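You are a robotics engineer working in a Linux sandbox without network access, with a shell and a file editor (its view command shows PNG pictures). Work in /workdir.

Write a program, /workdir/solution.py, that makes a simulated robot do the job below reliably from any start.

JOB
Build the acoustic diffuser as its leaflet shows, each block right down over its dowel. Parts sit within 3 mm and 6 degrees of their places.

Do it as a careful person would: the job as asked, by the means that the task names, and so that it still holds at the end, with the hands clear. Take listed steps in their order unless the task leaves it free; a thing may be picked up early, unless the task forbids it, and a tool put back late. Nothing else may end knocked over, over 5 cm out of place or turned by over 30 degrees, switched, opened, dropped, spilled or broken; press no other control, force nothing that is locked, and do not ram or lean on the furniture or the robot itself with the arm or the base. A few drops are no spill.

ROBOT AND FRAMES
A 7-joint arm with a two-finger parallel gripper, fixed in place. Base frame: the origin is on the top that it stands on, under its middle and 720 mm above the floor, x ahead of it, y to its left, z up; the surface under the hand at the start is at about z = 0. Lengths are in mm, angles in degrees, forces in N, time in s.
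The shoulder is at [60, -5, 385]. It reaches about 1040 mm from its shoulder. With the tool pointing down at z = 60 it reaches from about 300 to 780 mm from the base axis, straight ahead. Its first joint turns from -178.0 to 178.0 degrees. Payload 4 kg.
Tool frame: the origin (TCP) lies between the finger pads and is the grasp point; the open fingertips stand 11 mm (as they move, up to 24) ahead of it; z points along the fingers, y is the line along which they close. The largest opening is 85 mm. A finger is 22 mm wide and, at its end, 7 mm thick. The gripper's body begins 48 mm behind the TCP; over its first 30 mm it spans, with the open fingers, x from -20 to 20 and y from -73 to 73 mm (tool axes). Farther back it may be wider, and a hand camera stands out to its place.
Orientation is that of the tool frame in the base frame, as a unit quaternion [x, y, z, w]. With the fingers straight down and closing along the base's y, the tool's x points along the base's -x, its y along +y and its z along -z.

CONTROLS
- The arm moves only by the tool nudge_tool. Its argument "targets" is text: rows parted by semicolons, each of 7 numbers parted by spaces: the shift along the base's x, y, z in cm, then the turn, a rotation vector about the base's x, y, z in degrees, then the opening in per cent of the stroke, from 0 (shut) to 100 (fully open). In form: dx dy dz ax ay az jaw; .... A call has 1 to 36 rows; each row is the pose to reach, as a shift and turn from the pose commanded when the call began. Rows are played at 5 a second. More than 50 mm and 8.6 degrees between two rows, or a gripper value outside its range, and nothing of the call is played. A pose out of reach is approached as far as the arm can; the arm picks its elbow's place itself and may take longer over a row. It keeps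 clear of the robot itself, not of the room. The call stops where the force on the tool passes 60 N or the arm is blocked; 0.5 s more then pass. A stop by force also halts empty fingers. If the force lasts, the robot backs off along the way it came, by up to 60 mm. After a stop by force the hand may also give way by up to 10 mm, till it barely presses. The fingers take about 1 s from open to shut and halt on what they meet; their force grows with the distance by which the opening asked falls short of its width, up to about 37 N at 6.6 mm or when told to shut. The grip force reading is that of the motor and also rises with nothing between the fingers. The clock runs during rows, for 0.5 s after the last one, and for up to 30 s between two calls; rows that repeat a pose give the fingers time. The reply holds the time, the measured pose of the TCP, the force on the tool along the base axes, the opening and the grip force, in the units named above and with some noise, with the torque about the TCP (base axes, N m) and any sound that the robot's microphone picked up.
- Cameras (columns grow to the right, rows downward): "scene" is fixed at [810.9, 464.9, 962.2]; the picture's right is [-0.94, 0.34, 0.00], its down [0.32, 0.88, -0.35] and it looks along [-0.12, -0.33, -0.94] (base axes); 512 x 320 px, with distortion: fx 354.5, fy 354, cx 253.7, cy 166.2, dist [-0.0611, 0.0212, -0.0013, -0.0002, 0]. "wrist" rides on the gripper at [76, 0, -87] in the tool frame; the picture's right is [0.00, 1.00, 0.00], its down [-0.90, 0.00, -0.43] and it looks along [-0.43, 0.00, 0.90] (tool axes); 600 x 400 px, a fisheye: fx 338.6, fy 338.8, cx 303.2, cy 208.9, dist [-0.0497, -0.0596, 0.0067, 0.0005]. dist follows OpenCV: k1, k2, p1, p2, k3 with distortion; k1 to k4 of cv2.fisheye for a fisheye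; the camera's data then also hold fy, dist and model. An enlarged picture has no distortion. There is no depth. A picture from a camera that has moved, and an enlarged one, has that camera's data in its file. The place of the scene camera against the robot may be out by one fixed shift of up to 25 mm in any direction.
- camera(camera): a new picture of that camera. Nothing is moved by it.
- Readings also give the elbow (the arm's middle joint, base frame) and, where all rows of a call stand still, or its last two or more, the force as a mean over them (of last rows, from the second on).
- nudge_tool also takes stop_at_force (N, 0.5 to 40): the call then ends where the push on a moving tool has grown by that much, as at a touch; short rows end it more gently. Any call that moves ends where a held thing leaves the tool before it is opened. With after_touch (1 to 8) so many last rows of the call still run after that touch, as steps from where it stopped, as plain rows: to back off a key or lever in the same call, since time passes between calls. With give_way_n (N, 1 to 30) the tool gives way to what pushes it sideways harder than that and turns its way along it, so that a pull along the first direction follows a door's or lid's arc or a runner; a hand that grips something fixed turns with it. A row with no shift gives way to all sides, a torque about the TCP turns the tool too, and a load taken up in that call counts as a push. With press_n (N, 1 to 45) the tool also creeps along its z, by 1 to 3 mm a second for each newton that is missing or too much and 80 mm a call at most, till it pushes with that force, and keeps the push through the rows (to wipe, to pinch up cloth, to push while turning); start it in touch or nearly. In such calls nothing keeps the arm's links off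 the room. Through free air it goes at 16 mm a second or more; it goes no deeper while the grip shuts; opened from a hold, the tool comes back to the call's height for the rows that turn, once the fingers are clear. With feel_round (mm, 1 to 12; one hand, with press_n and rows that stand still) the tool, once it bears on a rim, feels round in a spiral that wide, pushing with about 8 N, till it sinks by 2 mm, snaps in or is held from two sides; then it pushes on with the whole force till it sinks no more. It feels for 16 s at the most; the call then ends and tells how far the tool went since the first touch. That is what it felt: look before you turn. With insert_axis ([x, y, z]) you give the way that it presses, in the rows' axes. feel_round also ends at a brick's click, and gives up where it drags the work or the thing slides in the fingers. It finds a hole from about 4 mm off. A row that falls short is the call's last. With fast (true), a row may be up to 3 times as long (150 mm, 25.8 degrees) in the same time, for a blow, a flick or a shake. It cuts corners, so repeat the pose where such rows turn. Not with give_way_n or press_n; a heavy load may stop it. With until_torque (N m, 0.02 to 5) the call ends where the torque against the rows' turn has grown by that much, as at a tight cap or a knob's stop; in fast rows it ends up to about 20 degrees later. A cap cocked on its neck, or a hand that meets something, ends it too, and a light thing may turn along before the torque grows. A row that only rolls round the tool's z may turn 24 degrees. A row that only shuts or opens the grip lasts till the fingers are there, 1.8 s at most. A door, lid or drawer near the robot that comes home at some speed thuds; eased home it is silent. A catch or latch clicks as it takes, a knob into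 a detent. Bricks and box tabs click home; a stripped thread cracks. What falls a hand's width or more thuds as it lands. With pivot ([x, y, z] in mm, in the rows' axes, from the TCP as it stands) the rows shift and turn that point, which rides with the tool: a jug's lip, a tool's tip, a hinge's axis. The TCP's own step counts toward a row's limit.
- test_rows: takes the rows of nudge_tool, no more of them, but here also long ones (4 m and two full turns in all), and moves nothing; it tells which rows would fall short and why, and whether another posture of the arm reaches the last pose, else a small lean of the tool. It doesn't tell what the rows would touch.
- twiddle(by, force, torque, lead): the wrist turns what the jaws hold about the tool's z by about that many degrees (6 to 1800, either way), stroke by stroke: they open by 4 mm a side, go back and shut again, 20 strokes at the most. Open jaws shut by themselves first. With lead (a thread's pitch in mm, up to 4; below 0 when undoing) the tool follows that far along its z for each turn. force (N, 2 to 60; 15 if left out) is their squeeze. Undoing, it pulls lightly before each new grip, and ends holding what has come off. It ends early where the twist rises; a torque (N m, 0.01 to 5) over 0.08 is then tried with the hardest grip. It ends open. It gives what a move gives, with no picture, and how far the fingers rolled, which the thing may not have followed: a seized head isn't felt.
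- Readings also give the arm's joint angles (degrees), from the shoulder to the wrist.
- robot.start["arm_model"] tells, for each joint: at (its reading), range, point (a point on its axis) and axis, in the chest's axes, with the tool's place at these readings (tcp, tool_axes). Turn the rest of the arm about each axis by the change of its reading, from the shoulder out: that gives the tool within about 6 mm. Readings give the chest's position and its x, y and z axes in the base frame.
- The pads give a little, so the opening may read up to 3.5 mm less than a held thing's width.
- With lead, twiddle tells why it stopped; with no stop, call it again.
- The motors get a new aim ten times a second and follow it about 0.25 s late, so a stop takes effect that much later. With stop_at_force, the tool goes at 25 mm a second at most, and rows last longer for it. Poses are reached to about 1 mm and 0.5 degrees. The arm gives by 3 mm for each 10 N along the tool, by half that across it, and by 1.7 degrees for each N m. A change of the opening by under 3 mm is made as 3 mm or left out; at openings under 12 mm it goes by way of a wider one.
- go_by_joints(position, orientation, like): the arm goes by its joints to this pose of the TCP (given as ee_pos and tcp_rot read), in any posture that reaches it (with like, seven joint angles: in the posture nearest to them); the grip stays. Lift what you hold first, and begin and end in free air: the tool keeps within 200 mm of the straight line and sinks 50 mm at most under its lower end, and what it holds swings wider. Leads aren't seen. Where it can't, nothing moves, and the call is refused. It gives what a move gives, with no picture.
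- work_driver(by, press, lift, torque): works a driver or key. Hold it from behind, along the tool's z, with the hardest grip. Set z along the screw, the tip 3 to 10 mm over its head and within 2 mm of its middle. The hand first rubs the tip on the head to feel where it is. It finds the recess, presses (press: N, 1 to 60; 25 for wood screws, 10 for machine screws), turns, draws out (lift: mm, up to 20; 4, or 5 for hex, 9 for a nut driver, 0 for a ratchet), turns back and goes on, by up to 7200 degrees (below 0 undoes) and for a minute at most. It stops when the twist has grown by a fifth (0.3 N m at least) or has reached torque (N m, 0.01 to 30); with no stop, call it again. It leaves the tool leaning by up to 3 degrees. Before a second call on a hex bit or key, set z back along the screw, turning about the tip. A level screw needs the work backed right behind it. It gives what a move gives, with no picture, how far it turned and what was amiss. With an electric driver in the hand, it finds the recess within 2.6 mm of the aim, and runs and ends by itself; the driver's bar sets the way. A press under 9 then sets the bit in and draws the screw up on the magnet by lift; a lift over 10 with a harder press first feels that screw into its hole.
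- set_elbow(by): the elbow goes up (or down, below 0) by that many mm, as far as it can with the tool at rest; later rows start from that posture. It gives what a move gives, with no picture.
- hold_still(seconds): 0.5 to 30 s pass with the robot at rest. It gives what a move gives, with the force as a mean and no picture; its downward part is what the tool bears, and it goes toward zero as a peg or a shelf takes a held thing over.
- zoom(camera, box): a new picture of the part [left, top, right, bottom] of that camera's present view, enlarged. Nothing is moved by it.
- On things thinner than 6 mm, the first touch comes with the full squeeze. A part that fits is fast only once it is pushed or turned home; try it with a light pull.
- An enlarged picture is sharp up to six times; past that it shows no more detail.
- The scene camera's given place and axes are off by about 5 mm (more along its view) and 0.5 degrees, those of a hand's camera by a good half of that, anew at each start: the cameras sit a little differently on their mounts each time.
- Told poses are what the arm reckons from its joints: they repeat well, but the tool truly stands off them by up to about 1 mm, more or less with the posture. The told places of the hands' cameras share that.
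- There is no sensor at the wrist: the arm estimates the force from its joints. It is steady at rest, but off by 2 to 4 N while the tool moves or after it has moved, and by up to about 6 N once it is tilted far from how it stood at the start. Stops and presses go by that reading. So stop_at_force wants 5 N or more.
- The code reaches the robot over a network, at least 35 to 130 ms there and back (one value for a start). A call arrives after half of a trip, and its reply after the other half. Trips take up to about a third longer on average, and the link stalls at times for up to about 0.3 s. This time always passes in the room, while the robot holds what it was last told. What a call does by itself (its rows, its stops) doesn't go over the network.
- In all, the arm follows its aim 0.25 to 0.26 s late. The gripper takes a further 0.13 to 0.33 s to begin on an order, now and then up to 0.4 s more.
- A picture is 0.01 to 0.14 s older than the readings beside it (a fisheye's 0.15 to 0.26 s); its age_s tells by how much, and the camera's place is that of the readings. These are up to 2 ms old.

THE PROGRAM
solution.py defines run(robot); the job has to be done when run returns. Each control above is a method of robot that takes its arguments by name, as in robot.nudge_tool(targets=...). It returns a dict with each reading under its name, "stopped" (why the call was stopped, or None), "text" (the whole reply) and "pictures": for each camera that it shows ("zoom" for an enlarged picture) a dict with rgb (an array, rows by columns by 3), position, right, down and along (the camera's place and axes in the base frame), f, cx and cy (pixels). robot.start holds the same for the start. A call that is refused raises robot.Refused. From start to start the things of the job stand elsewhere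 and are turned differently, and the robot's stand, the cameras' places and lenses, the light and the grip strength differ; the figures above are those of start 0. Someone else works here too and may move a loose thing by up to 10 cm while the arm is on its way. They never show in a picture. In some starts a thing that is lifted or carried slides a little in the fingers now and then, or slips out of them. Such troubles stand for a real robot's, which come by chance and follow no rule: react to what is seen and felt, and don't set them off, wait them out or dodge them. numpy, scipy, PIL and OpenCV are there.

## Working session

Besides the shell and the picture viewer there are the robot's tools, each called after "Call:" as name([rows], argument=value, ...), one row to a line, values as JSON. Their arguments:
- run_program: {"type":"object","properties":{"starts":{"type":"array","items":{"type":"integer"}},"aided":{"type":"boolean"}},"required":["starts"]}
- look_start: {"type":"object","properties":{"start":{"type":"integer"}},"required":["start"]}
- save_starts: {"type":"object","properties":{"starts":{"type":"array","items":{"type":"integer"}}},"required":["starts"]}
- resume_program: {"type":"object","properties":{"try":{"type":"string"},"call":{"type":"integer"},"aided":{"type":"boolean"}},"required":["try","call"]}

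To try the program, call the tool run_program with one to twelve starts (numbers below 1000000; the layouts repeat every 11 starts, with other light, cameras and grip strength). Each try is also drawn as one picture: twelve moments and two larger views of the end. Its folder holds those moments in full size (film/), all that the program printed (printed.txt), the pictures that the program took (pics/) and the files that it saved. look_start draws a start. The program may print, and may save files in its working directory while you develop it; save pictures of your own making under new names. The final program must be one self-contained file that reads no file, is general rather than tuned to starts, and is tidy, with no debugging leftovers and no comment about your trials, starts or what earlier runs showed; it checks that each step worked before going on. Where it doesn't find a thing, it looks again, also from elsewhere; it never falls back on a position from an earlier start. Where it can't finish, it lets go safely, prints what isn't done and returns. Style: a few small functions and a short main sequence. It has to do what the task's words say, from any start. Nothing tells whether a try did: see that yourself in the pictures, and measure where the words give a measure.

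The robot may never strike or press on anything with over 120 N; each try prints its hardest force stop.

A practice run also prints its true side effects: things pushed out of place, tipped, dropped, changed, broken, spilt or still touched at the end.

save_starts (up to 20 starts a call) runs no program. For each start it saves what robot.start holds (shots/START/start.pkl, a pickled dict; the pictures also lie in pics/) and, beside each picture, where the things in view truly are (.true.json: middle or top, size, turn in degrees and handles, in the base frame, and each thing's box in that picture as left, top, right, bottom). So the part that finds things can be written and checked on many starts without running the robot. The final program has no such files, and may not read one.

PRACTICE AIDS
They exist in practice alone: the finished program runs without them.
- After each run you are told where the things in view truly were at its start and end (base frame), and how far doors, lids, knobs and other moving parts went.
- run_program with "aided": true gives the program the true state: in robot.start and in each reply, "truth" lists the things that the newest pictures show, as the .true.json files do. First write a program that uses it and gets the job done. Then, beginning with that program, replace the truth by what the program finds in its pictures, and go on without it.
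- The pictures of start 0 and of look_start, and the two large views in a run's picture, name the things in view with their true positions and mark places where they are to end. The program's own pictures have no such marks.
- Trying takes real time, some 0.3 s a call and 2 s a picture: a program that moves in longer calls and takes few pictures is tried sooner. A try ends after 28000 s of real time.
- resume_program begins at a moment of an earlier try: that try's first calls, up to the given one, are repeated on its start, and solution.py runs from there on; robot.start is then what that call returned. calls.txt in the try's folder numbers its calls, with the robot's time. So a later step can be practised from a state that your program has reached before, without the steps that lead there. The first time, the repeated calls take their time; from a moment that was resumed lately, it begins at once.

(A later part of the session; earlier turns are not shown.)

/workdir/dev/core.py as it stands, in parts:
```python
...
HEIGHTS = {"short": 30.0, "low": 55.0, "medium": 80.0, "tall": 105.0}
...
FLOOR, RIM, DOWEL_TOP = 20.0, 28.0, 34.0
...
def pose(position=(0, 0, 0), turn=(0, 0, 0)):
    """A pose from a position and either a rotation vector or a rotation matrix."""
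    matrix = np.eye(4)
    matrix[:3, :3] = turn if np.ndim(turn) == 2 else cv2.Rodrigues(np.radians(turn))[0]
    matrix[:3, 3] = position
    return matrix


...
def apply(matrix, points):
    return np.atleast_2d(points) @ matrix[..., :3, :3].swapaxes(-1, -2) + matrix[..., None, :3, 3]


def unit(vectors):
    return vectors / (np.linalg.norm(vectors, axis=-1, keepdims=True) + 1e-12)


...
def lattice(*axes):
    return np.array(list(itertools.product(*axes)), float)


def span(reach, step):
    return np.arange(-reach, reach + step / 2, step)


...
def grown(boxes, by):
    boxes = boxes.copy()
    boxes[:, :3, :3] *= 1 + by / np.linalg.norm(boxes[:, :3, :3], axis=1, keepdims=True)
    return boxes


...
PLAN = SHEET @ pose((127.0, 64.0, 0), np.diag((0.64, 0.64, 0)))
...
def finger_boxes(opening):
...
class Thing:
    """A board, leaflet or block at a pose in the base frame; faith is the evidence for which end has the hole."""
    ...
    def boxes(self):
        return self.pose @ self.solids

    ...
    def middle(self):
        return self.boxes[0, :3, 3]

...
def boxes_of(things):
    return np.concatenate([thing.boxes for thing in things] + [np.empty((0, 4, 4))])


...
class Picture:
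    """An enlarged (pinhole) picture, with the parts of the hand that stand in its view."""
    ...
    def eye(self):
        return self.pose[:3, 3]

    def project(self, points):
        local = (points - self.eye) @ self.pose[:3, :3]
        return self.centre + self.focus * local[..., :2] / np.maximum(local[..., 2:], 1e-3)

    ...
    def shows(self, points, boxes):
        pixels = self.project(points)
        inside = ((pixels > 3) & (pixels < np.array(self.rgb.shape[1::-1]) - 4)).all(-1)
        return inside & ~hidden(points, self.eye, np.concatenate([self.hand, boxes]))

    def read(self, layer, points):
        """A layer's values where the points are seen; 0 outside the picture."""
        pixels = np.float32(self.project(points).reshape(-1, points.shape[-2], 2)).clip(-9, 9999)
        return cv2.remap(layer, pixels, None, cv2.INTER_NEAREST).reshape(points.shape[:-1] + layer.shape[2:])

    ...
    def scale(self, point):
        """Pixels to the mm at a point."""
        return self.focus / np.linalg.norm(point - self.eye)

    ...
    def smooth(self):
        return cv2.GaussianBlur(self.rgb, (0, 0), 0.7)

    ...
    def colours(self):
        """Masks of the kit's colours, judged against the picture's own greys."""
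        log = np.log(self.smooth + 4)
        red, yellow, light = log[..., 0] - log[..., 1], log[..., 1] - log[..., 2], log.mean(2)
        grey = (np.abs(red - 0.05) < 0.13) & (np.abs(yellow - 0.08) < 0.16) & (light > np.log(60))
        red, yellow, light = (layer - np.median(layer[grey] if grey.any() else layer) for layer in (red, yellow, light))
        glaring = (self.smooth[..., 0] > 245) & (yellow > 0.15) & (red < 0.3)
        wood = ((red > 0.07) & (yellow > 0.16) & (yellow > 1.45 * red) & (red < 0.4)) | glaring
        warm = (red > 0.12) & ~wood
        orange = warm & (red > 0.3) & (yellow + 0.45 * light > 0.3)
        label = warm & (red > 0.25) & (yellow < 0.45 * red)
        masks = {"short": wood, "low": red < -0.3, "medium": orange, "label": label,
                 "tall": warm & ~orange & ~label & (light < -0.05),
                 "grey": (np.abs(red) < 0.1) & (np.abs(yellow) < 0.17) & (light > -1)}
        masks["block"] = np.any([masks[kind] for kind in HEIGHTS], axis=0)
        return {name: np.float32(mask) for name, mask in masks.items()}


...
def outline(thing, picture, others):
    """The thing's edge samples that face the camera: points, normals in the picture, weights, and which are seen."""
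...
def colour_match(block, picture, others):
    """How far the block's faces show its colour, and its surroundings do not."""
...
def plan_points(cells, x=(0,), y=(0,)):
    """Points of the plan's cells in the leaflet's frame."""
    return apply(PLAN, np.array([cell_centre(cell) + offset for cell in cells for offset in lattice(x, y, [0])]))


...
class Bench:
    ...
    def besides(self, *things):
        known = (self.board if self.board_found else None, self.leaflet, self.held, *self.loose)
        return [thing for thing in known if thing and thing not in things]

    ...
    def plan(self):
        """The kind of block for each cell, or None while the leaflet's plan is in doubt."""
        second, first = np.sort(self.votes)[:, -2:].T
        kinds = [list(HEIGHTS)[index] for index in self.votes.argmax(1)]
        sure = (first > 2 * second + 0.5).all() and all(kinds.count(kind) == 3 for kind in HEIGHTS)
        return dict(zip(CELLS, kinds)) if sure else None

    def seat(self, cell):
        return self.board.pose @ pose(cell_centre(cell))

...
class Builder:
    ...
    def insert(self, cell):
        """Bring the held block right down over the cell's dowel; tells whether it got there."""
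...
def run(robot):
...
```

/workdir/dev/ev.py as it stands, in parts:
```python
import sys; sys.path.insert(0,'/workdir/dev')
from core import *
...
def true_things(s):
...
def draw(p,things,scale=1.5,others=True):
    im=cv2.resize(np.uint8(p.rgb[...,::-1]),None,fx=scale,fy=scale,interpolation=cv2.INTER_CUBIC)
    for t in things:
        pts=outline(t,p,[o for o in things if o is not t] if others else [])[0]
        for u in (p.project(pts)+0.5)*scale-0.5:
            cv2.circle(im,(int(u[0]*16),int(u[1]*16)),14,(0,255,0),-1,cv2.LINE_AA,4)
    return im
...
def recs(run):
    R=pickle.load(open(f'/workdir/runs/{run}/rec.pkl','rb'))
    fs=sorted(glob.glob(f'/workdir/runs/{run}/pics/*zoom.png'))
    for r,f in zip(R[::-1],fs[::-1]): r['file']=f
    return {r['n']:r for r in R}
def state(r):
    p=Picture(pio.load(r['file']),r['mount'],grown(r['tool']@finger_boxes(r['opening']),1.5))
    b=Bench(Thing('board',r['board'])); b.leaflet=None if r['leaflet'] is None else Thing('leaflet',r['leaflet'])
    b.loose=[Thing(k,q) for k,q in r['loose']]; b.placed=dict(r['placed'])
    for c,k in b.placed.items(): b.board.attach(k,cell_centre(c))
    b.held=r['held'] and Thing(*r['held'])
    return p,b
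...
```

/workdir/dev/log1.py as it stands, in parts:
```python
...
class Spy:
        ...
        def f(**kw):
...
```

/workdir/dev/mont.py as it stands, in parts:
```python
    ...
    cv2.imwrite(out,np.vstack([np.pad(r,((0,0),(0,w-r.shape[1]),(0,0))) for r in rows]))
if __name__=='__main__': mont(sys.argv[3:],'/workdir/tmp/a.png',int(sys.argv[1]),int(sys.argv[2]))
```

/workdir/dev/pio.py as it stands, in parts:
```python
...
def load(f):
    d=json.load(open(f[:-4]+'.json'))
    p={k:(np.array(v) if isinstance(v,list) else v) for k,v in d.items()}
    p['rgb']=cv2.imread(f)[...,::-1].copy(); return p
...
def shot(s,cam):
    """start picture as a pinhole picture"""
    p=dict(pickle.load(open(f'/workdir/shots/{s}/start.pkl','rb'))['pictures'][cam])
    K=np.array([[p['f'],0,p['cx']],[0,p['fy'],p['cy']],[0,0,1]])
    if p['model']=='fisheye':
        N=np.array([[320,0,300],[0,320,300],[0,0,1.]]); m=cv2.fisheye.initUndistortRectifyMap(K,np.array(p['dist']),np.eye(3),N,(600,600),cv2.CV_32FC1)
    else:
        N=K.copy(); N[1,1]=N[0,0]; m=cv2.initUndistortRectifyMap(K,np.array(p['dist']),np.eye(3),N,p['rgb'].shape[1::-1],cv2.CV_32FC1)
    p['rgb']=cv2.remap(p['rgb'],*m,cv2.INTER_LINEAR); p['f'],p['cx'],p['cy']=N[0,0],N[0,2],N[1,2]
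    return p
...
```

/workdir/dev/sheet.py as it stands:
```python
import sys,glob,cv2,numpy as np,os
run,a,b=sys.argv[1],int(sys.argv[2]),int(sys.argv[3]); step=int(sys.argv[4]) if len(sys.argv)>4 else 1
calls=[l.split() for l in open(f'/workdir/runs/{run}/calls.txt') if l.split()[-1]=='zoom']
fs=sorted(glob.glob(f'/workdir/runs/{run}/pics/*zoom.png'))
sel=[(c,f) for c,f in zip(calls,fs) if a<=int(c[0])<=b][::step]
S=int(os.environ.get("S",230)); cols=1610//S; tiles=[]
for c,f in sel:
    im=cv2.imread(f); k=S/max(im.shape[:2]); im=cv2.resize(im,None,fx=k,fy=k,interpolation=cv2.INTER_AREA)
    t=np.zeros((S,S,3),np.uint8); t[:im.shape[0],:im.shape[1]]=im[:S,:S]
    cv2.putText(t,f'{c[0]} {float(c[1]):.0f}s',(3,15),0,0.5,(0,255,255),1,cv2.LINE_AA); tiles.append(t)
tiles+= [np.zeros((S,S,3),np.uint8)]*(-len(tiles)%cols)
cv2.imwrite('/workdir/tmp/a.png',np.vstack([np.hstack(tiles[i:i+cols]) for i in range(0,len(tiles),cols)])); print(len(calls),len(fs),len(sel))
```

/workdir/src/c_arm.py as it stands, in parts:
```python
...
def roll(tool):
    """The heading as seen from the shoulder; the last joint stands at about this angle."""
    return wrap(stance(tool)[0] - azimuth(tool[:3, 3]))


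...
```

```bash
cd /workdir && cat > tmp/t31.py <<'E'
import sys; sys.path.insert(0,'/workdir/dev')
from ev import *
import os
from multiprocessing import Pool
def faces(p,T):
    """pixel samples by kind and face"""
    out=[]; allb=grown(boxes_of(T),-0.5)
    for t in T:
        if t.kind in HEIGHTS:
            for ax in range(3):
                for sg in (-1,1):
                    q=apply(t.boxes[0],np.roll(lattice(span(.45,.15),span(.45,.15),[sg]),ax+1,1))
                    nrm=sg*unit(t.boxes[0][:3,ax])
                    if nrm@unit(p.eye-q.mean(0))<0.35: continue
                    ok=p.shows(q,allb)
                    if ok.mean()>0.9: out.append((t.kind,'top' if nrm[2]>.7 else 'side',p.read(p.smooth,q)[ok],p.project(q)[ok]))
        if t.kind=='board':
            q=apply(t.pose,np.vstack([lattice((-85,85),span(50,10),[RIM]),lattice(span(70,10),[73.7],[RIM])])); ok=p.shows(q,allb)
            if ok.sum()>8: out.append(('board','top',p.read(p.smooth,q)[ok],p.project(q)[ok]))
    return out
def grey(p):
    log = np.log(p.smooth + 4)
    red, yellow, light = log[..., 0] - log[..., 1], log[..., 1] - log[..., 2], log.mean(2)
    g = (np.abs(red - 0.05) < 0.13) & (np.abs(yellow - 0.08) < 0.16) & (light > np.log(60))
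    return np.median(p.smooth[g],axis=0), g.mean()
def one(s):
    T=true_things(s%11); out=[]
    for cam in('wrist','scene'):
        d=pio.shot(s,cam); st=pickle.load(open(f'/workdir/shots/{s}/start.pkl','rb'))
        tool=pose(st['ee_pos'],Rotation.from_quat(st['tcp_rot']).as_matrix())
        p=Picture(d,np.eye(4),grown(tool@finger_boxes(85.),4))
        out.append((s,cam,grey(p),faces(p,T)))
    return out
if __name__=='__main__':
    S=sorted(map(int,os.listdir('/workdir/shots')))
    with Pool(8) as P: R=sum(P.map(one,S),[])
    pickle.dump(R,open('/workdir/tmp/faces.pkl','wb'))
    W=sorted([r for r in R if r[1]=='wrist'],key=lambda r:r[2][0].sum())
    for s,cam,(g,fr),F in W:
        m={k:np.median(np.vstack([f[2] for f in F if f[0]==k and f[1]=='top']),axis=0).astype(int) for k in (*HEIGHTS,'board') if any(f[0]==k and f[1]=='top' for f in F)}
        print(s,s%11,g.astype(int),'%.2f'%fr,' '.join(f'{k[:2]}{v}' for k,v in m.items()))
E
nproc; python3 tmp/t31.py > tmp/t31.txt; head -12 tmp/t31.txt; echo; tail -45 tmp/t31.txt; grep "^118 " tmp/t31.txt
```

```text
2
1090 1 [98 92 85] 0.28 ta[79 59 46] bo[130 105  71]
1114 3 [108 100  93] 0.52 sh[191 156 108] me[180 100  49] ta[91 68 55]
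1017 5 [104 101  96] 0.51 sh[187 158 109] lo[ 54 113 110] me[172  97  44] ta[89 64 48] bo[147 120  82]
1039 5 [116 106  89] 0.50 sh[202 159  98] lo[ 59 115  99] me[184  97  36] ta[91 61 39] bo[160 122  73]
1051 6 [111 107 102] 0.54 sh[190 159 111] lo[ 49 108 104] me[180 100  45] ta[82 58 42] bo[151 119  78]
1010 9 [113 110  99] 0.48 sh[189 159 104] lo[ 57 121 112] me[187 104  42] bo[167 135  86]
35 2 [118 109  98] 0.50 sh[177 141  91] lo[ 56 116 107] me[193 103  41] ta[93 65 46] bo[96 68 34]
7 7 [126 110  91] 0.27 me[233 128  57] bo[181 137  89]
1037 3 [115 113 105] 0.29 bo[164 140 103]
27 5 [117 112 105] 0.46 sh[205 170 116] lo[ 59 120 113] me[207 115  49] ta[105  79  61] bo[166 139 101]
1101 1 [120 114 103] 0.45 sh[192 159 105] lo[ 58 117 109] me[181 100  41] ta[92 68 50] bo[142 111  69]
1044 10 [119 115 105] 0.46 sh[194 162 108] lo[ 63 131 123] me[197 110  43] ta[87 62 42] bo[168 136  89]

21 10 [146 144 138] 0.37 sh[254 216 151] lo[ 69 149 145]
1000 10 [150 144 135] 0.48 sh[242 203 141] lo[ 69 137 131] me[240 136  60] ta[118  84  60] bo[199 161 107]
32 10 [152 144 133] 0.54 sh[234 194 132] lo[ 81 154 144] me[234 131  56] ta[121  88  64] bo[207 165 109]
1028 5 [149 147 133] 0.51 sh[247 232 172] lo[ 85 164 160] me[244 149  76]
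1082 4 [159 146 128] 0.32 ta[115  80  58]
1045 0 [152 144 137] 0.56 sh[254 215 154] lo[ 89 171 167] me[254 151  78] ta[128  97  77] bo[230 188 132]
1019 7 [155 147 134] 0.44 lo[ 77 152 146] me[241 135  60] ta[122  90  69] bo[187 148 100]
1015 3 [162 147 128] 0.30 bo[229 189 132]
20 9 [157 146 133] 0.38 sh[248 204 143] lo[ 83 153 146] me[246 140  66] ta[131  98  77] bo[206 162 112]
25 3 [155 147 136] 0.51 sh[242 199 136] lo[ 75 145 137] me[231 130  61] ta[105  75  54] bo[195 156 103]
1086 8 [151 147 142] 0.54 sh[234 200 145] lo[ 73 155 156] me[227 132  65] ta[117  89  72] bo[197 165 120]
15 4 [168 151 125] 0.33 
1023 0 [157 152 136] 0.55 sh[249 213 148] lo[ 88 167 156] me[243 144  71] ta[117  87  62] bo[226 187 127]
1117 6 [157 152 140] 0.51 lo[ 85 160 151] me[243 145  75] ta[132 102  80] bo[199 161 107]
1034 0 [160 152 138] 0.39 sh[249 210 145] me[251 146  71] ta[125  95  71] bo[215 175 118]
1052 7 [164 155 136] 0.33 me[254 147  69] bo[207 167 112]
4 4 [166 153 137] 0.45 sh[247 204 140] lo[ 75 148 138] me[251 140  63] ta[125  93  71] bo[199 157 104]
1092 3 [164 159 134] 0.35 
1118 7 [160 153 146] 0.50 sh[254 214 153] lo[ 80 157 154] me[252 146  75] ta[117  85  66] bo[211 170 121]
1116 5 [165 155 141] 0.54 sh[254 233 159] lo[ 96 177 163] ta[131  97  71] bo[235 187 123]
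1069 2 [171 156 136] 0.42 lo[ 88 162 150] ta[132  93  66]
5 5 [170 159 135] 0.31 me[251 155  81]
1043 9 [162 158 147] 0.46 sh[232 214 157] lo[ 85 157 149] me[233 151  83] ta[134 106  83] bo[214 178 124]
1016 4 [166 157 146] 0.56 sh[254 225 153] lo[ 86 174 164] me[254 150  69] ta[130  96  72] bo[201 160 105]
31 9 [165 159 151] 0.51 sh[252 219 164] lo[ 88 162 161] me[250 148  79] ta[132 101  83] bo[224 183 131]
1031 8 [167 160 152] 0.53 sh[253 234 164] lo[ 87 172 167] me[254 153  76] ta[122  87  65] bo[243 196 137]
1055 10 [172 163 149] 0.52 sh[253 223 148] lo[ 76 158 148] ta[142 102  75] bo[229 181 116]
1085 7 [164 164 155] 0.41 sh[233 209 153] me[230 141  71] ta[123 102  85] bo[188 162 113]
11 0 [162 162 162] 0.57 sh[254 222 167] lo[ 88 177 181] me[254 159  84] ta[121  94  76] bo[213 183 136]
1063 7 [173 164 151] 0.36 
1 1 [169 165 161] 0.46 me[237 149  85] ta[132 104  88] bo[217 181 131]
1098 9 [175 168 155] 0.38 lo[ 83 166 164] ta[133  99  78] bo[234 192 134]
1093 4 [182 171 148] 0.27 bo[161 126  78]
1003 2 [176 169 156] 0.49 sh[253 232 162] lo[ 88 171 162] me[254 154  76] ta[134 106  83] bo[231 189 127]
1095 6 [172 170 161] 0.45 sh[254 230 166] lo[ 97 180 174] me[251 154  78] bo[228 190 130]
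34 1 [177 172 159] 0.37 me[251 152  72] ta[126  99  77] bo[215 182 125]
1099 10 [180 169 161] 0.53 sh[254 232 166] lo[ 89 176 172] me[254 160  77] ta[133  96  72] bo[231 185 126]
1096 7 [180 171 161] 0.52 sh[251 229 171] lo[ 92 172 171] me[254 156  86] ta[137 103  84] bo[224 182 131]
1073 6 [190 177 154] 0.50 
1026 3 [180 178 173] 0.51 sh[254 243 180] lo[ 87 177 179] me[254 160  84] bo[227 191 137]
39 6 [189 179 165] 0.50 sh[254 251 176] lo[ 98 179 169] me[254 165  79] ta[140 102  72] bo[244 195 129]
1094 5 [174 182 180] 0.55 sh[254 254 202] lo[ 97 200 200] me[254 186 106] ta[144 119  99] bo[248 220 161]
1064 8 [191 182 176] 0.57 sh[254 254 192] lo[ 95 194 198] me[254 171  89] ta[147 108  88] bo[254 215 155]
1049 4 [205 194 179] 0.48 sh[254 254 183] lo[108 202 189] me[254 181  91] ta[166 131 104] bo[254 213 145]
118 8 [203 191 189] 0.60 lo[122 223 224] ta[166 121  99]
118 8 [203 191 189] 0.60 lo[122 223 224] ta[166 121  99]
```

```bash
cd /workdir && cat > tmp/t32.py <<'E'
import sys; sys.path.insert(0,'/workdir/dev'); sys.path.insert(0,'/workdir/tmp')
from ev import *
from t31 import faces, grey
from multiprocessing import Pool
def one(run):
    s=int(run.split('start')[1]); R=recs(run); out=[]
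    T0=true_things(s%11)
    for n,r in list(R.items())[::(1 if s==118 else 4)]:
        p,b=state(r)
        T=b.besides()+[Thing(k,b.seat(c)) for c,k in b.placed.items()] 
        if s==118 and n<230: T=[t for t in T0 if t.kind not in('short',) or n<150 or t.middle[0]>800]
        F=faces(p,T)
        L=[t for t in T if t.kind=='leaflet']
        if L:
            L=L[0]; allb=grown(boxes_of([t for t in T if t is not L]),3)
            q=apply(L.pose@PLAN,np.vstack([lattice((-102, 102), span(70, 7), [0]), lattice(span(60, 6), [-90], [0])])); ok=p.shows(q,allb)
            if ok.sum()>8: F.append(('paper','top',p.read(p.smooth,q)[ok],None))
            b.votes=r['votes']
            if b.plan():
                for c,k in b.plan().items():
                    q=apply(L.pose,plan_points([c],span(10,5),span(10,5))); ok=p.shows(q,allb)
                    if ok.all(): F.append((k,'plan',p.read(p.smooth,q),None))
        out.append((s,n,grey(p),F))
    return out
if __name__=='__main__':
    runs=[f'022_start{s}' for s in range(111,122)]+[f'020_start{s}' for s in range(30,36)]
    with Pool(2) as P: R=sum(P.map(one,runs),[])
    pickle.dump(R,open('/workdir/tmp/faces2.pkl','wb'))
E
python3 tmp/t32.py; cat > tmp/t33.py <<'E'
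import pickle,numpy as np,cv2
R=pickle.load(open('/workdir/tmp/faces.pkl','rb')); R2=pickle.load(open('/workdir/tmp/faces2.pkl','rb'))
R=[r for r in R if r[1]=='wrist']+R2
COL={'short':(0,200,200),'board':(0,160,0),'low':(200,200,0),'medium':(0,100,255),'tall':(30,30,120),'paper':(120,120,120)}
def feat(c):
    l=np.log(c+4); return np.stack([l[...,0]-l[...,1],l[...,1]-l[...,2],l.mean(-1)],-1)
ims=[np.full((800,800,3),255,np.uint8) for _ in range(3)]
def xy(r,y): return int((r+.2)*650),int(800-(y+.2)*560)
for im in ims:
    for v in np.arange(-.2,1.3,.1):
        cv2.line(im,xy(v,-1),xy(v,2),(225,)*3); cv2.line(im,xy(-1,v),xy(2,v),(225,)*3)
        cv2.putText(im,'%.1f'%v,xy(v,-.19),0,.4,0); cv2.putText(im,'%.1f'%v,xy(-.2,v),0,.4,0)
for s,n,(g,fr),F in R:
    for k,side,px,_ in F:
        c=np.median(px,0); f=feat(c)-feat(g)
        i=0 if c[0]<245 else 1 if c[1]<245 else 2
        if side=='plan': cv2.drawMarker(ims[i],xy(*f[:2]),COL[k],cv2.MARKER_CROSS,6)
        else: cv2.circle(ims[i],xy(*f[:2]),2,COL[k],-1 if side=='top' else 1)
cv2.imwrite('/workdir/tmp/a.png',np.hstack(ims))
E
python3 tmp/t33.py
```

```text
(no output)
```

View /workdir/tmp/a.png

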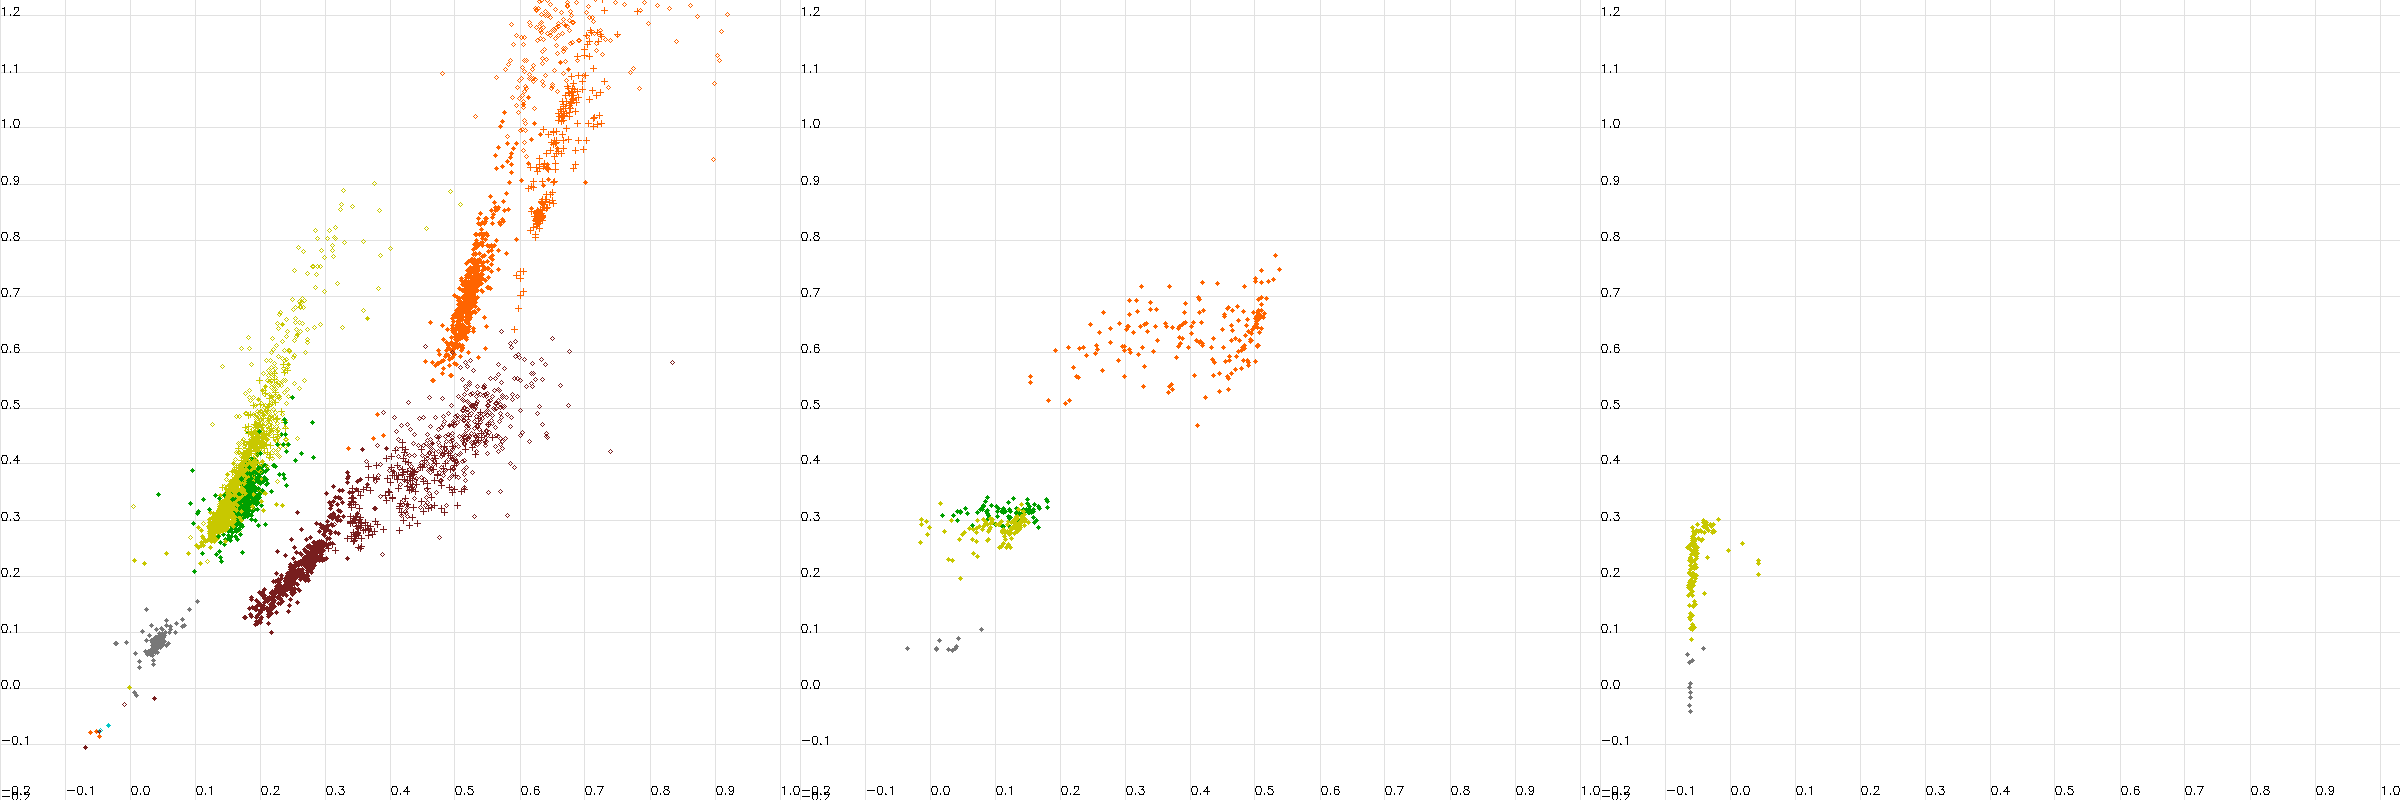

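```bash
cd /workdir && S=330 python3 dev/sheet.py 022_start118 226 258; sed -n '228,238p' runs/022_start118/calls.txt | cut -c1-200
```

```text
131 131 16
228 742.5 s zoom
229 747.5 s nudge_tool
230 747.6 s zoom
231 761.4 s nudge_tool
232 761.5 s zoom
233 763.4 s nudge_tool
234 763.4 s zoom
235 765.8 s nudge_tool
236 769.2 s nudge_tool
237 769.2 s zoom
238 775.5 s nudge_tool
```

View /workdir/tmp/a.png

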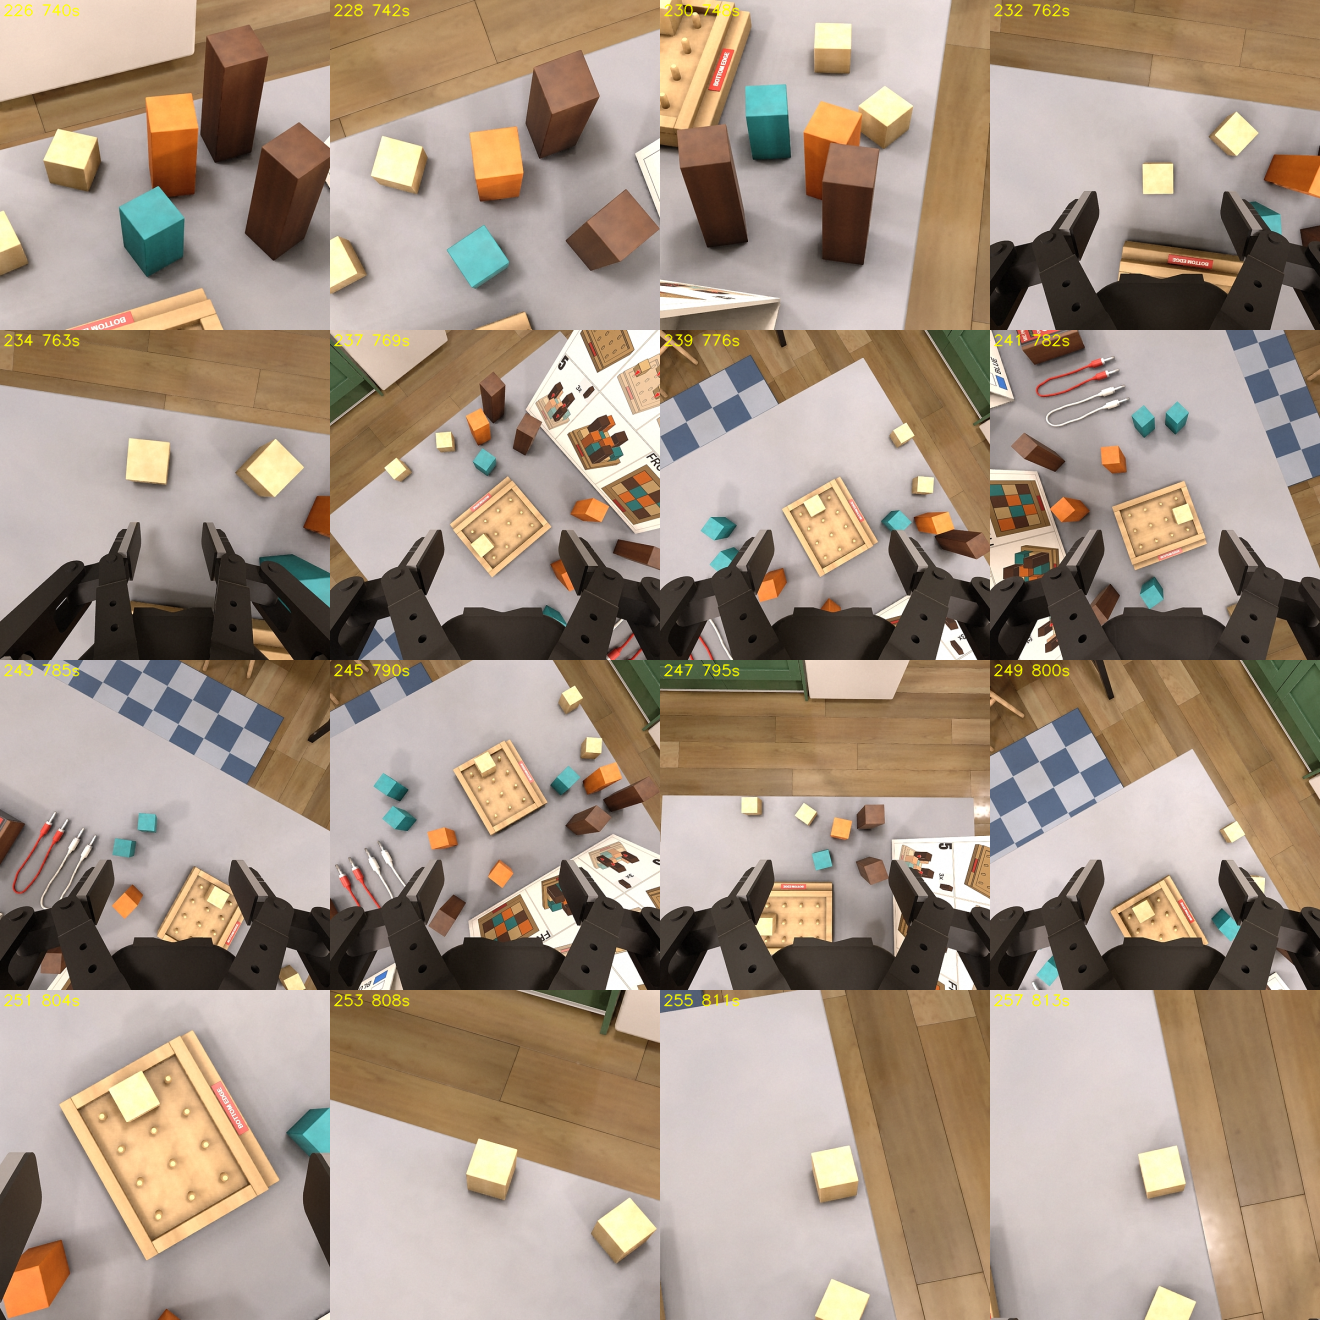

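```bash
cd /workdir && rm -rf tmp/src_v3 && cp -r src tmp/src_v3 && cp dev/core.py tmp/core_v3.py && python3 - <<'E'
import re
p='src/b_vision.py'; s=open(p).read()
old=s[s.index('        """Masks of the kit\'s colours'):s.index('        label = warm')]
new='''        """Masks of the kit's colours, judged against the picture's own greys. In glare, red clips, and then green."""
        log = np.log(self.smooth + 4)
        layers = red, yellow, blue, light = *np.moveaxis(-np.diff(log), 2, 0), log[..., 2], log.mean(2)
        grey = (np.abs(red - 0.05) < 0.13) & (np.abs(yellow - 0.08) < 0.16) & (light > np.log(60))
        red, yellow, blue, light = (layer - np.median(layer[grey] if grey.any() else layer) for layer in layers)
        glaring, bleached = self.smooth[..., 0] > 245, self.smooth[..., :2].min(2) > 245
        wood = np.where(glaring, (red < 0.3) & (yellow < 0.42), (red > 0.07) & (red < 0.4) & (yellow > 1.45 * red))
        wood &= np.where(bleached, (yellow > 0.1) | (blue < 0.27), yellow > 0.16)
        warm = (red > 0.12) & ~wood
        orange = (warm & (red > 0.3) & (yellow + 0.45 * light > 0.3)) | (glaring & (yellow > 0.42))
'''
s=s.replace(old,new).replace("*np.moveaxis(-np.diff(log), 2, 0), log[..., 2], log.mean(2)","log[..., 0] - log[..., 1], log[..., 1] - log[..., 2], log[..., 2], log.mean(2)")
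s=s.replace("        layers = red, yellow, blue, light = log[..., 0] - log[..., 1], log[..., 1] - log[..., 2], log[..., 2], log.mean(2)\n","        layers = log[..., 0] - log[..., 1], log[..., 1] - log[..., 2], log[..., 2], log.mean(2)\n        red, yellow, _, light = layers\n")
open(p,'w').write(s)
E
cat src/[a-z]_*.py > dev/core.py; awk 'length>120' src/*.py; cat > tmp/t30.py <<'E'
import sys; sys.path.insert(0,'/workdir/dev')
from ev import *
run=sys.argv[1]; R=recs(run); ims=[]
COL={'grey':(90,90,90),'short':(150,220,255),'low':(200,200,0),'medium':(0,120,255),'tall':(30,30,120),'label':(255,0,255)}
for a in sys.argv[2:]:
    n,g=a.split(':'); p,b=state(R[int(n)]); p.rgb=(p.rgb*float(g)).clip(0,255); im=np.uint8(p.rgb[...,::-1]).copy(); m=np.zeros_like(im)
    for k,c in COL.items(): m[p.colours[k]>0]=c
    ims.append(cv2.resize(np.vstack([im,m]),(450,900)))
cv2.imwrite('/workdir/tmp/a.png',np.hstack(ims))
E
python3 tmp/t30.py 022_start118 22:1 24:1 22:1.12 24:1.12
```

```text
(no output)
```

View /workdir/tmp/a.png

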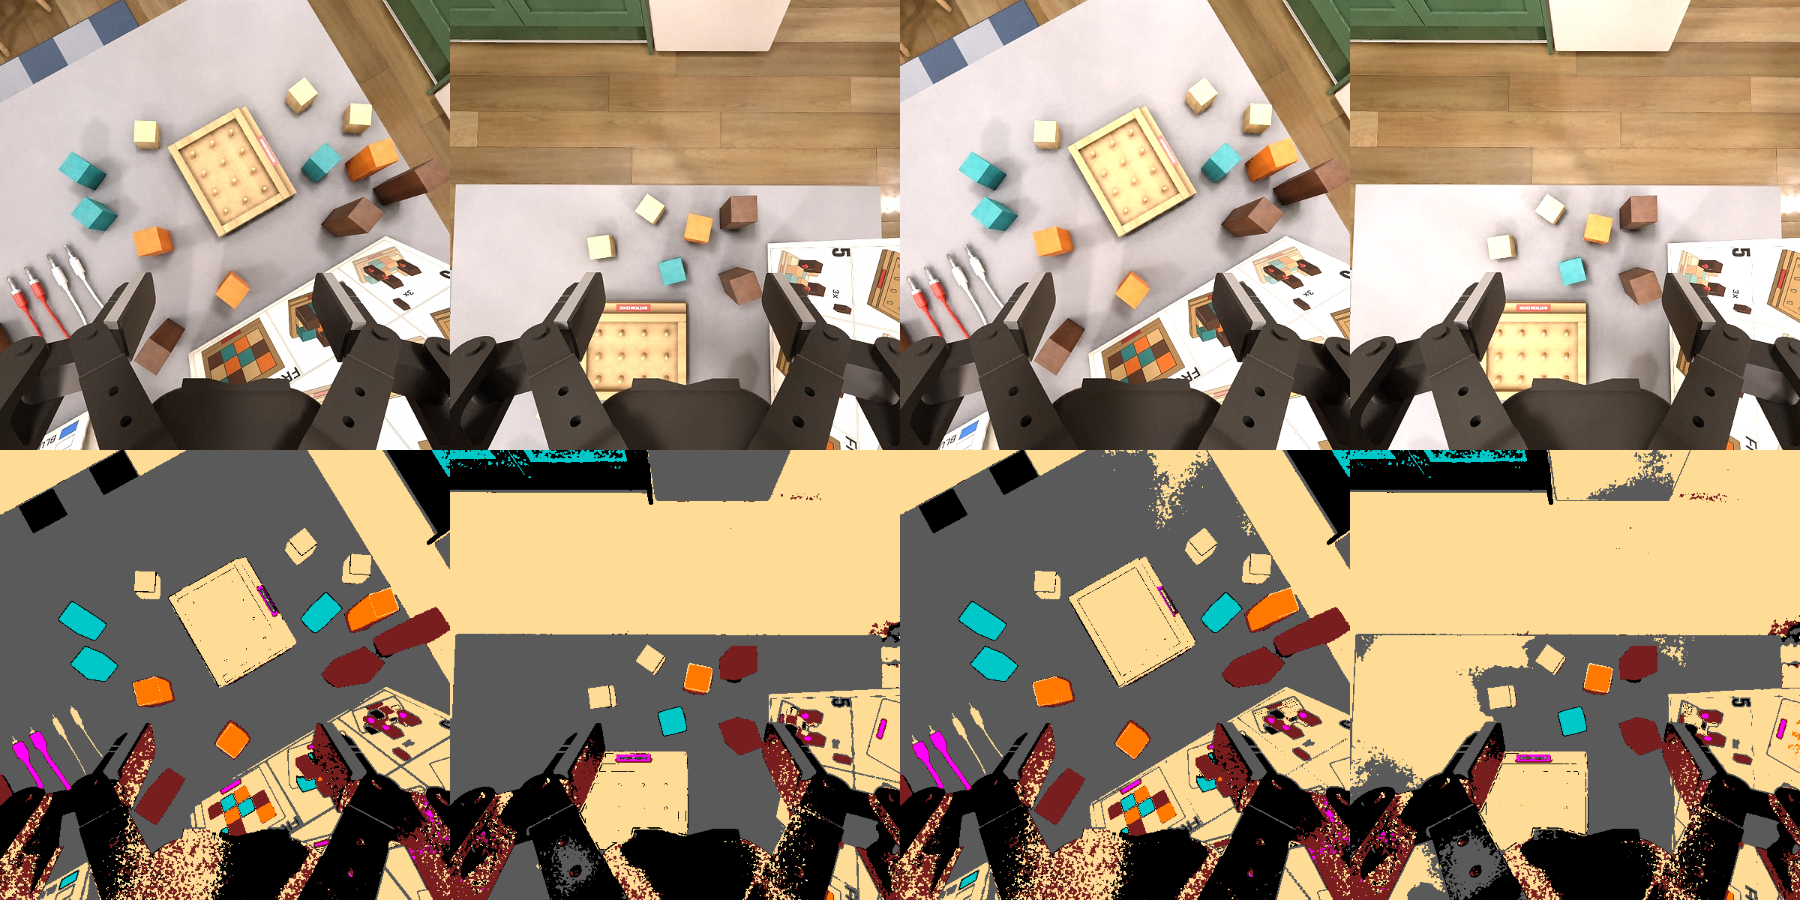

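```bash
cd /workdir && python3 - <<'E'
p='src/b_vision.py'; s=open(p).read()
old=s[s.index('        log = np.log(self.smooth + 4)'):s.index('        warm = (red > 0.12)')]
new='''        log = np.log(self.smooth + 4)
        red, yellow, light = log[..., 0] - log[..., 1], log[..., 1] - log[..., 2], log.mean(2)
        grey = (np.abs(red - 0.05) < 0.13) & (np.abs(yellow - 0.08) < 0.16) & (light > np.log(60))
        red, yellow, light = (layer - np.median(layer[grey] if grey.any() else layer) for layer in (red, yellow, light))
        glaring, bleached = self.smooth[..., 0] > 245, self.smooth[..., :2].min(2) > 250
        wood = np.where(glaring, (red < 0.3) & (yellow < 0.42), (red > 0.07) & (red < 0.4) & (yellow > 1.45 * red))
        wood &= yellow > np.where(bleached, 0.04, 0.16)
'''
open(p,'w').write(s.replace(old,new))
E
cat src/[a-z]_*.py > dev/core.py; cat > tmp/t34.py <<'E'
"""colour_match of every known block in recorded pictures, old rules against new, at several gains"""
import sys; sys.path.insert(0,'/workdir/dev'); sys.path.insert(0,'/workdir/tmp')
from ev import *
import core_v3
from multiprocessing import Pool
def one(a):
    s,gains=a; run=f'022_start{s}'; R=recs(run); T0=true_things(s%11); out=[]
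    for g in gains:
        res={}
        for n,r in list(R.items())[::(1 if s==118 else 3)]:
            if s==118 and n>150: continue
            p,b=state(r); p.rgb=(p.rgb*g).clip(0,255)
            q=copy.copy(p); q.__dict__['colours']=core_v3.Picture.colours.func(p)
            T=T0 if s==118 else b.besides()
            for t in T:
                if t.kind in HEIGHTS and t is not b.held and t.standing:
                    o=[u for u in T if u is not t]
                    if outline(t,p,o)[3].mean()>0.6: res.setdefault(t.kind,[]).append((colour_match(t,q,o),colour_match(t,p,o)))
        out.append(f'{s} x{g} '+' | '.join('%s n%d p5 %.2f>%.2f bad %d>%d'%(k[:2],len(v),*np.percentile(v,5,axis=0),*(np.array(v)<0.7).sum(0)) for k,v in sorted(res.items())))
    return out
if __name__=='__main__':
    with Pool(2) as P:
        for o in P.imap(one,[(118,(1,1.06,1.12))]+[(s,(.6,1,1.25)) for s in (111,112,113,114,115,116,117,119,120,121)]): print('\n'.join(o))
E
python3 tmp/t34.py
```

```text
118 x1 lo n63 p5 0.85>0.85 bad 0>0 | me n51 p5 0.28>0.59 bad 38>7 | sh n86 p5 0.47>0.57 bad 22>17 | ta n48 p5 0.78>0.78 bad 1>1
118 x1.06 lo n63 p5 0.85>0.85 bad 0>0 | me n51 p5 0.22>0.59 bad 45>7 | sh n86 p5 0.33>0.56 bad 37>19 | ta n48 p5 0.78>0.78 bad 1>1
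118 x1.12 lo n63 p5 0.85>0.85 bad 0>0 | me n51 p5 0.24>0.61 bad 48>7 | sh n86 p5 0.26>0.44 bad 58>23 | ta n48 p5 0.78>0.78 bad 1>1
111 x0.6 lo n3 p5 1.00>1.00 bad 0>0 | me n2 p5 1.00>1.00 bad 0>0 | sh n5 p5 0.73>0.73 bad 0>0 | ta n4 p5 0.88>0.88 bad 0>0
111 x1 lo n3 p5 1.00>1.00 bad 0>0 | me n2 p5 1.00>1.00 bad 0>0 | sh n5 p5 0.73>0.73 bad 0>0 | ta n4 p5 0.88>0.88 bad 0>0
111 x1.25 lo n3 p5 1.00>1.00 bad 0>0 | me n2 p5 1.00>1.00 bad 0>0 | sh n5 p5 0.73>0.73 bad 0>0 | ta n4 p5 0.88>0.88 bad 0>0
112 x0.6 lo n10 p5 0.79>0.79 bad 0>0 | me n18 p5 0.64>0.64 bad 2>2 | sh n7 p5 0.79>0.79 bad 0>0 | ta n13 p5 0.84>0.84 bad 0>0
112 x1 lo n10 p5 0.79>0.79 bad 0>0 | me n18 p5 0.65>0.65 bad 2>2 | sh n7 p5 0.79>0.79 bad 0>0 | ta n13 p5 0.85>0.85 bad 0>0
112 x1.25 lo n10 p5 0.79>0.79 bad 0>0 | me n18 p5 0.43>0.65 bad 12>2 | sh n7 p5 0.62>0.62 bad 1>1 | ta n13 p5 0.85>0.85 bad 0>0
113 x0.6 lo n4 p5 0.86>0.86 bad 0>0 | me n6 p5 0.70>0.70 bad 1>1 | sh n8 p5 0.26>0.26 bad 2>2 | ta n5 p5 0.84>0.84 bad 0>0
113 x1 lo n4 p5 0.86>0.86 bad 0>0 | me n6 p5 0.70>0.70 bad 1>1 | sh n8 p5 0.26>0.26 bad 2>2 | ta n5 p5 0.84>0.84 bad 0>0
113 x1.25 lo n4 p5 0.86>0.86 bad 0>0 | me n6 p5 0.52>0.70 bad 2>1 | sh n8 p5 0.28>0.28 bad 1>1 | ta n5 p5 0.78>0.78 bad 0>0
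114 x0.6 lo n3 p5 0.94>0.94 bad 0>0 | me n5 p5 0.93>0.93 bad 0>0 | sh n3 p5 0.70>0.70 bad 1>1 | ta n7 p5 0.74>0.74 bad 0>0
114 x1 lo n3 p5 0.94>0.94 bad 0>0 | me n5 p5 0.93>0.94 bad 0>0 | sh n3 p5 0.86>0.86 bad 0>0 | ta n7 p5 0.74>0.74 bad 0>0
114 x1.25 lo n3 p5 0.94>0.94 bad 0>0 | me n5 p5 0.50>0.94 bad 3>0 | sh n3 p5 0.86>0.86 bad 0>0 | ta n7 p5 0.74>0.74 bad 0>0
115 x0.6 lo n7 p5 0.83>0.83 bad 0>0 | me n8 p5 0.89>0.89 bad 0>0 | sh n3 p5 0.90>0.90 bad 0>0 | ta n12 p5 0.80>0.80 bad 0>0
115 x1 lo n7 p5 0.83>0.83 bad 0>0 | me n8 p5 0.91>0.91 bad 0>0 | sh n3 p5 0.90>0.90 bad 0>0 | ta n12 p5 0.80>0.80 bad 0>0
115 x1.25 lo n7 p5 0.83>0.83 bad 0>0 | me n8 p5 0.58>0.91 bad 3>0 | sh n3 p5 0.90>0.90 bad 0>0 | ta n12 p5 0.83>0.83 bad 0>0
116 x0.6 lo n2 p5 1.00>1.00 bad 0>0 | me n5 p5 0.81>0.81 bad 0>0 | sh n4 p5 0.87>0.87 bad 0>0 | ta n8 p5 0.68>0.68 bad 1>1
116 x1 lo n2 p5 1.00>1.00 bad 0>0 | me n5 p5 0.82>0.82 bad 0>0 | sh n4 p5 0.87>0.87 bad 0>0 | ta n8 p5 0.75>0.75 bad 0>0
116 x1.25 lo n2 p5 1.00>1.00 bad 0>0 | me n5 p5 0.82>0.82 bad 0>0 | sh n4 p5 0.86>0.86 bad 0>0 | ta n8 p5 0.79>0.79 bad 0>0
117 x0.6 lo n4 p5 0.90>0.90 bad 0>0 | me n8 p5 0.66>0.66 bad 1>1 | sh n3 p5 1.00>1.00 bad 0>0 | ta n12 p5 0.75>0.75 bad 0>0
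117 x1 lo n4 p5 0.90>0.90 bad 0>0 | me n8 p5 0.77>0.77 bad 0>0 | sh n3 p5 1.00>1.00 bad 0>0 | ta n12 p5 0.75>0.75 bad 0>0
117 x1.25 lo n4 p5 0.90>0.90 bad 0>0 | me n8 p5 0.73>0.80 bad 0>0 | sh n3 p5 0.96>0.96 bad 0>0 | ta n12 p5 0.75>0.75 bad 0>0
119 x0.6 lo n5 p5 0.85>0.85 bad 0>0 | me n6 p5 0.74>0.74 bad 0>0 | sh n4 p5 0.85>0.85 bad 0>0 | ta n6 p5 0.84>0.84 bad 0>0
119 x1 lo n5 p5 0.85>0.85 bad 0>0 | me n6 p5 0.79>0.79 bad 0>0 | sh n4 p5 0.88>0.88 bad 0>0 | ta n6 p5 0.84>0.84 bad 0>0
119 x1.25 lo n5 p5 0.85>0.85 bad 0>0 | me n6 p5 0.53>0.79 bad 1>0 | sh n4 p5 0.84>0.84 bad 0>0 | ta n6 p5 0.84>0.84 bad 0>0
120 x0.6 lo n6 p5 0.95>0.95 bad 0>0 | me n6 p5 0.75>0.75 bad 0>0 | sh n5 p5 0.87>0.87 bad 0>0 | ta n13 p5 0.88>0.88 bad 0>0
120 x1 lo n6 p5 0.95>0.95 bad 0>0 | me n6 p5 0.79>0.79 bad 0>0 | sh n5 p5 0.87>0.87 bad 0>0 | ta n13 p5 0.88>0.88 bad 0>0
120 x1.25 lo n6 p5 0.95>0.95 bad 0>0 | me n6 p5 0.68>0.82 bad 1>0 | sh n5 p5 0.87>0.87 bad 0>0 | ta n13 p5 0.88>0.88 bad 0>0
121 x0.6 lo n5 p5 0.86>0.86 bad 0>0 | me n3 p5 0.85>0.85 bad 0>0 | sh n5 p5 0.94>0.94 bad 0>0 | ta n3 p5 1.00>1.00 bad 0>0
121 x1 lo n5 p5 0.86>0.86 bad 0>0 | me n3 p5 0.85>0.85 bad 0>0 | sh n5 p5 0.92>0.92 bad 0>0 | ta n3 p5 1.00>1.00 bad 0>0
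121 x1.25 lo n5 p5 0.86>0.86 bad 0>0 | me n3 p5 0.43>0.90 bad 1>0 | sh n5 p5 0.92>0.92 bad 0>0 | ta n3 p5 1.00>1.00 bad 0>0
```

```bash
cd /workdir && cat > tmp/t35.py <<'E'
import sys; sys.path.insert(0,'/workdir/dev')
from ev import *
COL={'grey':(90,90,90),'short':(150,220,255),'low':(200,200,0),'medium':(0,120,255),'tall':(30,30,120),'label':(255,0,255)}
R=recs('022_start118'); T=true_things(118%11); out=[]
for n,r in R.items():
    if n>150: continue
    p,b=state(r)
    for t in T:
        if t.kind in ('short','medium'):
            o=[u for u in T if u is not t]
            if outline(t,p,o)[3].mean()>0.6:
                c=colour_match(t,p,o)
                if c<0.7:
                    im=draw(p,[t],1); m=np.zeros_like(im)
                    for k,cc in COL.items(): m[p.colours[k]>0]=cc
                    u=p.project(t.middle); w=int(75*p.scale(t.middle))
                    a=np.vstack([cv2.resize(cv2.getRectSubPix(x,(2*w,2*w),tuple(map(float,u))),(150,150)) for x in(im,m)])
                    cv2.putText(a,'%d %.2f'%(n,c),(2,14),0,.5,(0,0,255),2); out.append((c,a))
out=[a for c,a in sorted(out,key=lambda e:e[0])]; out+=[out[0]*0]*24
cv2.imwrite('/workdir/tmp/a.png',np.vstack([np.hstack(out[i:i+8]) for i in (0,8,16)]))
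E
python3 tmp/t35.py
```

```text
(no output)
```

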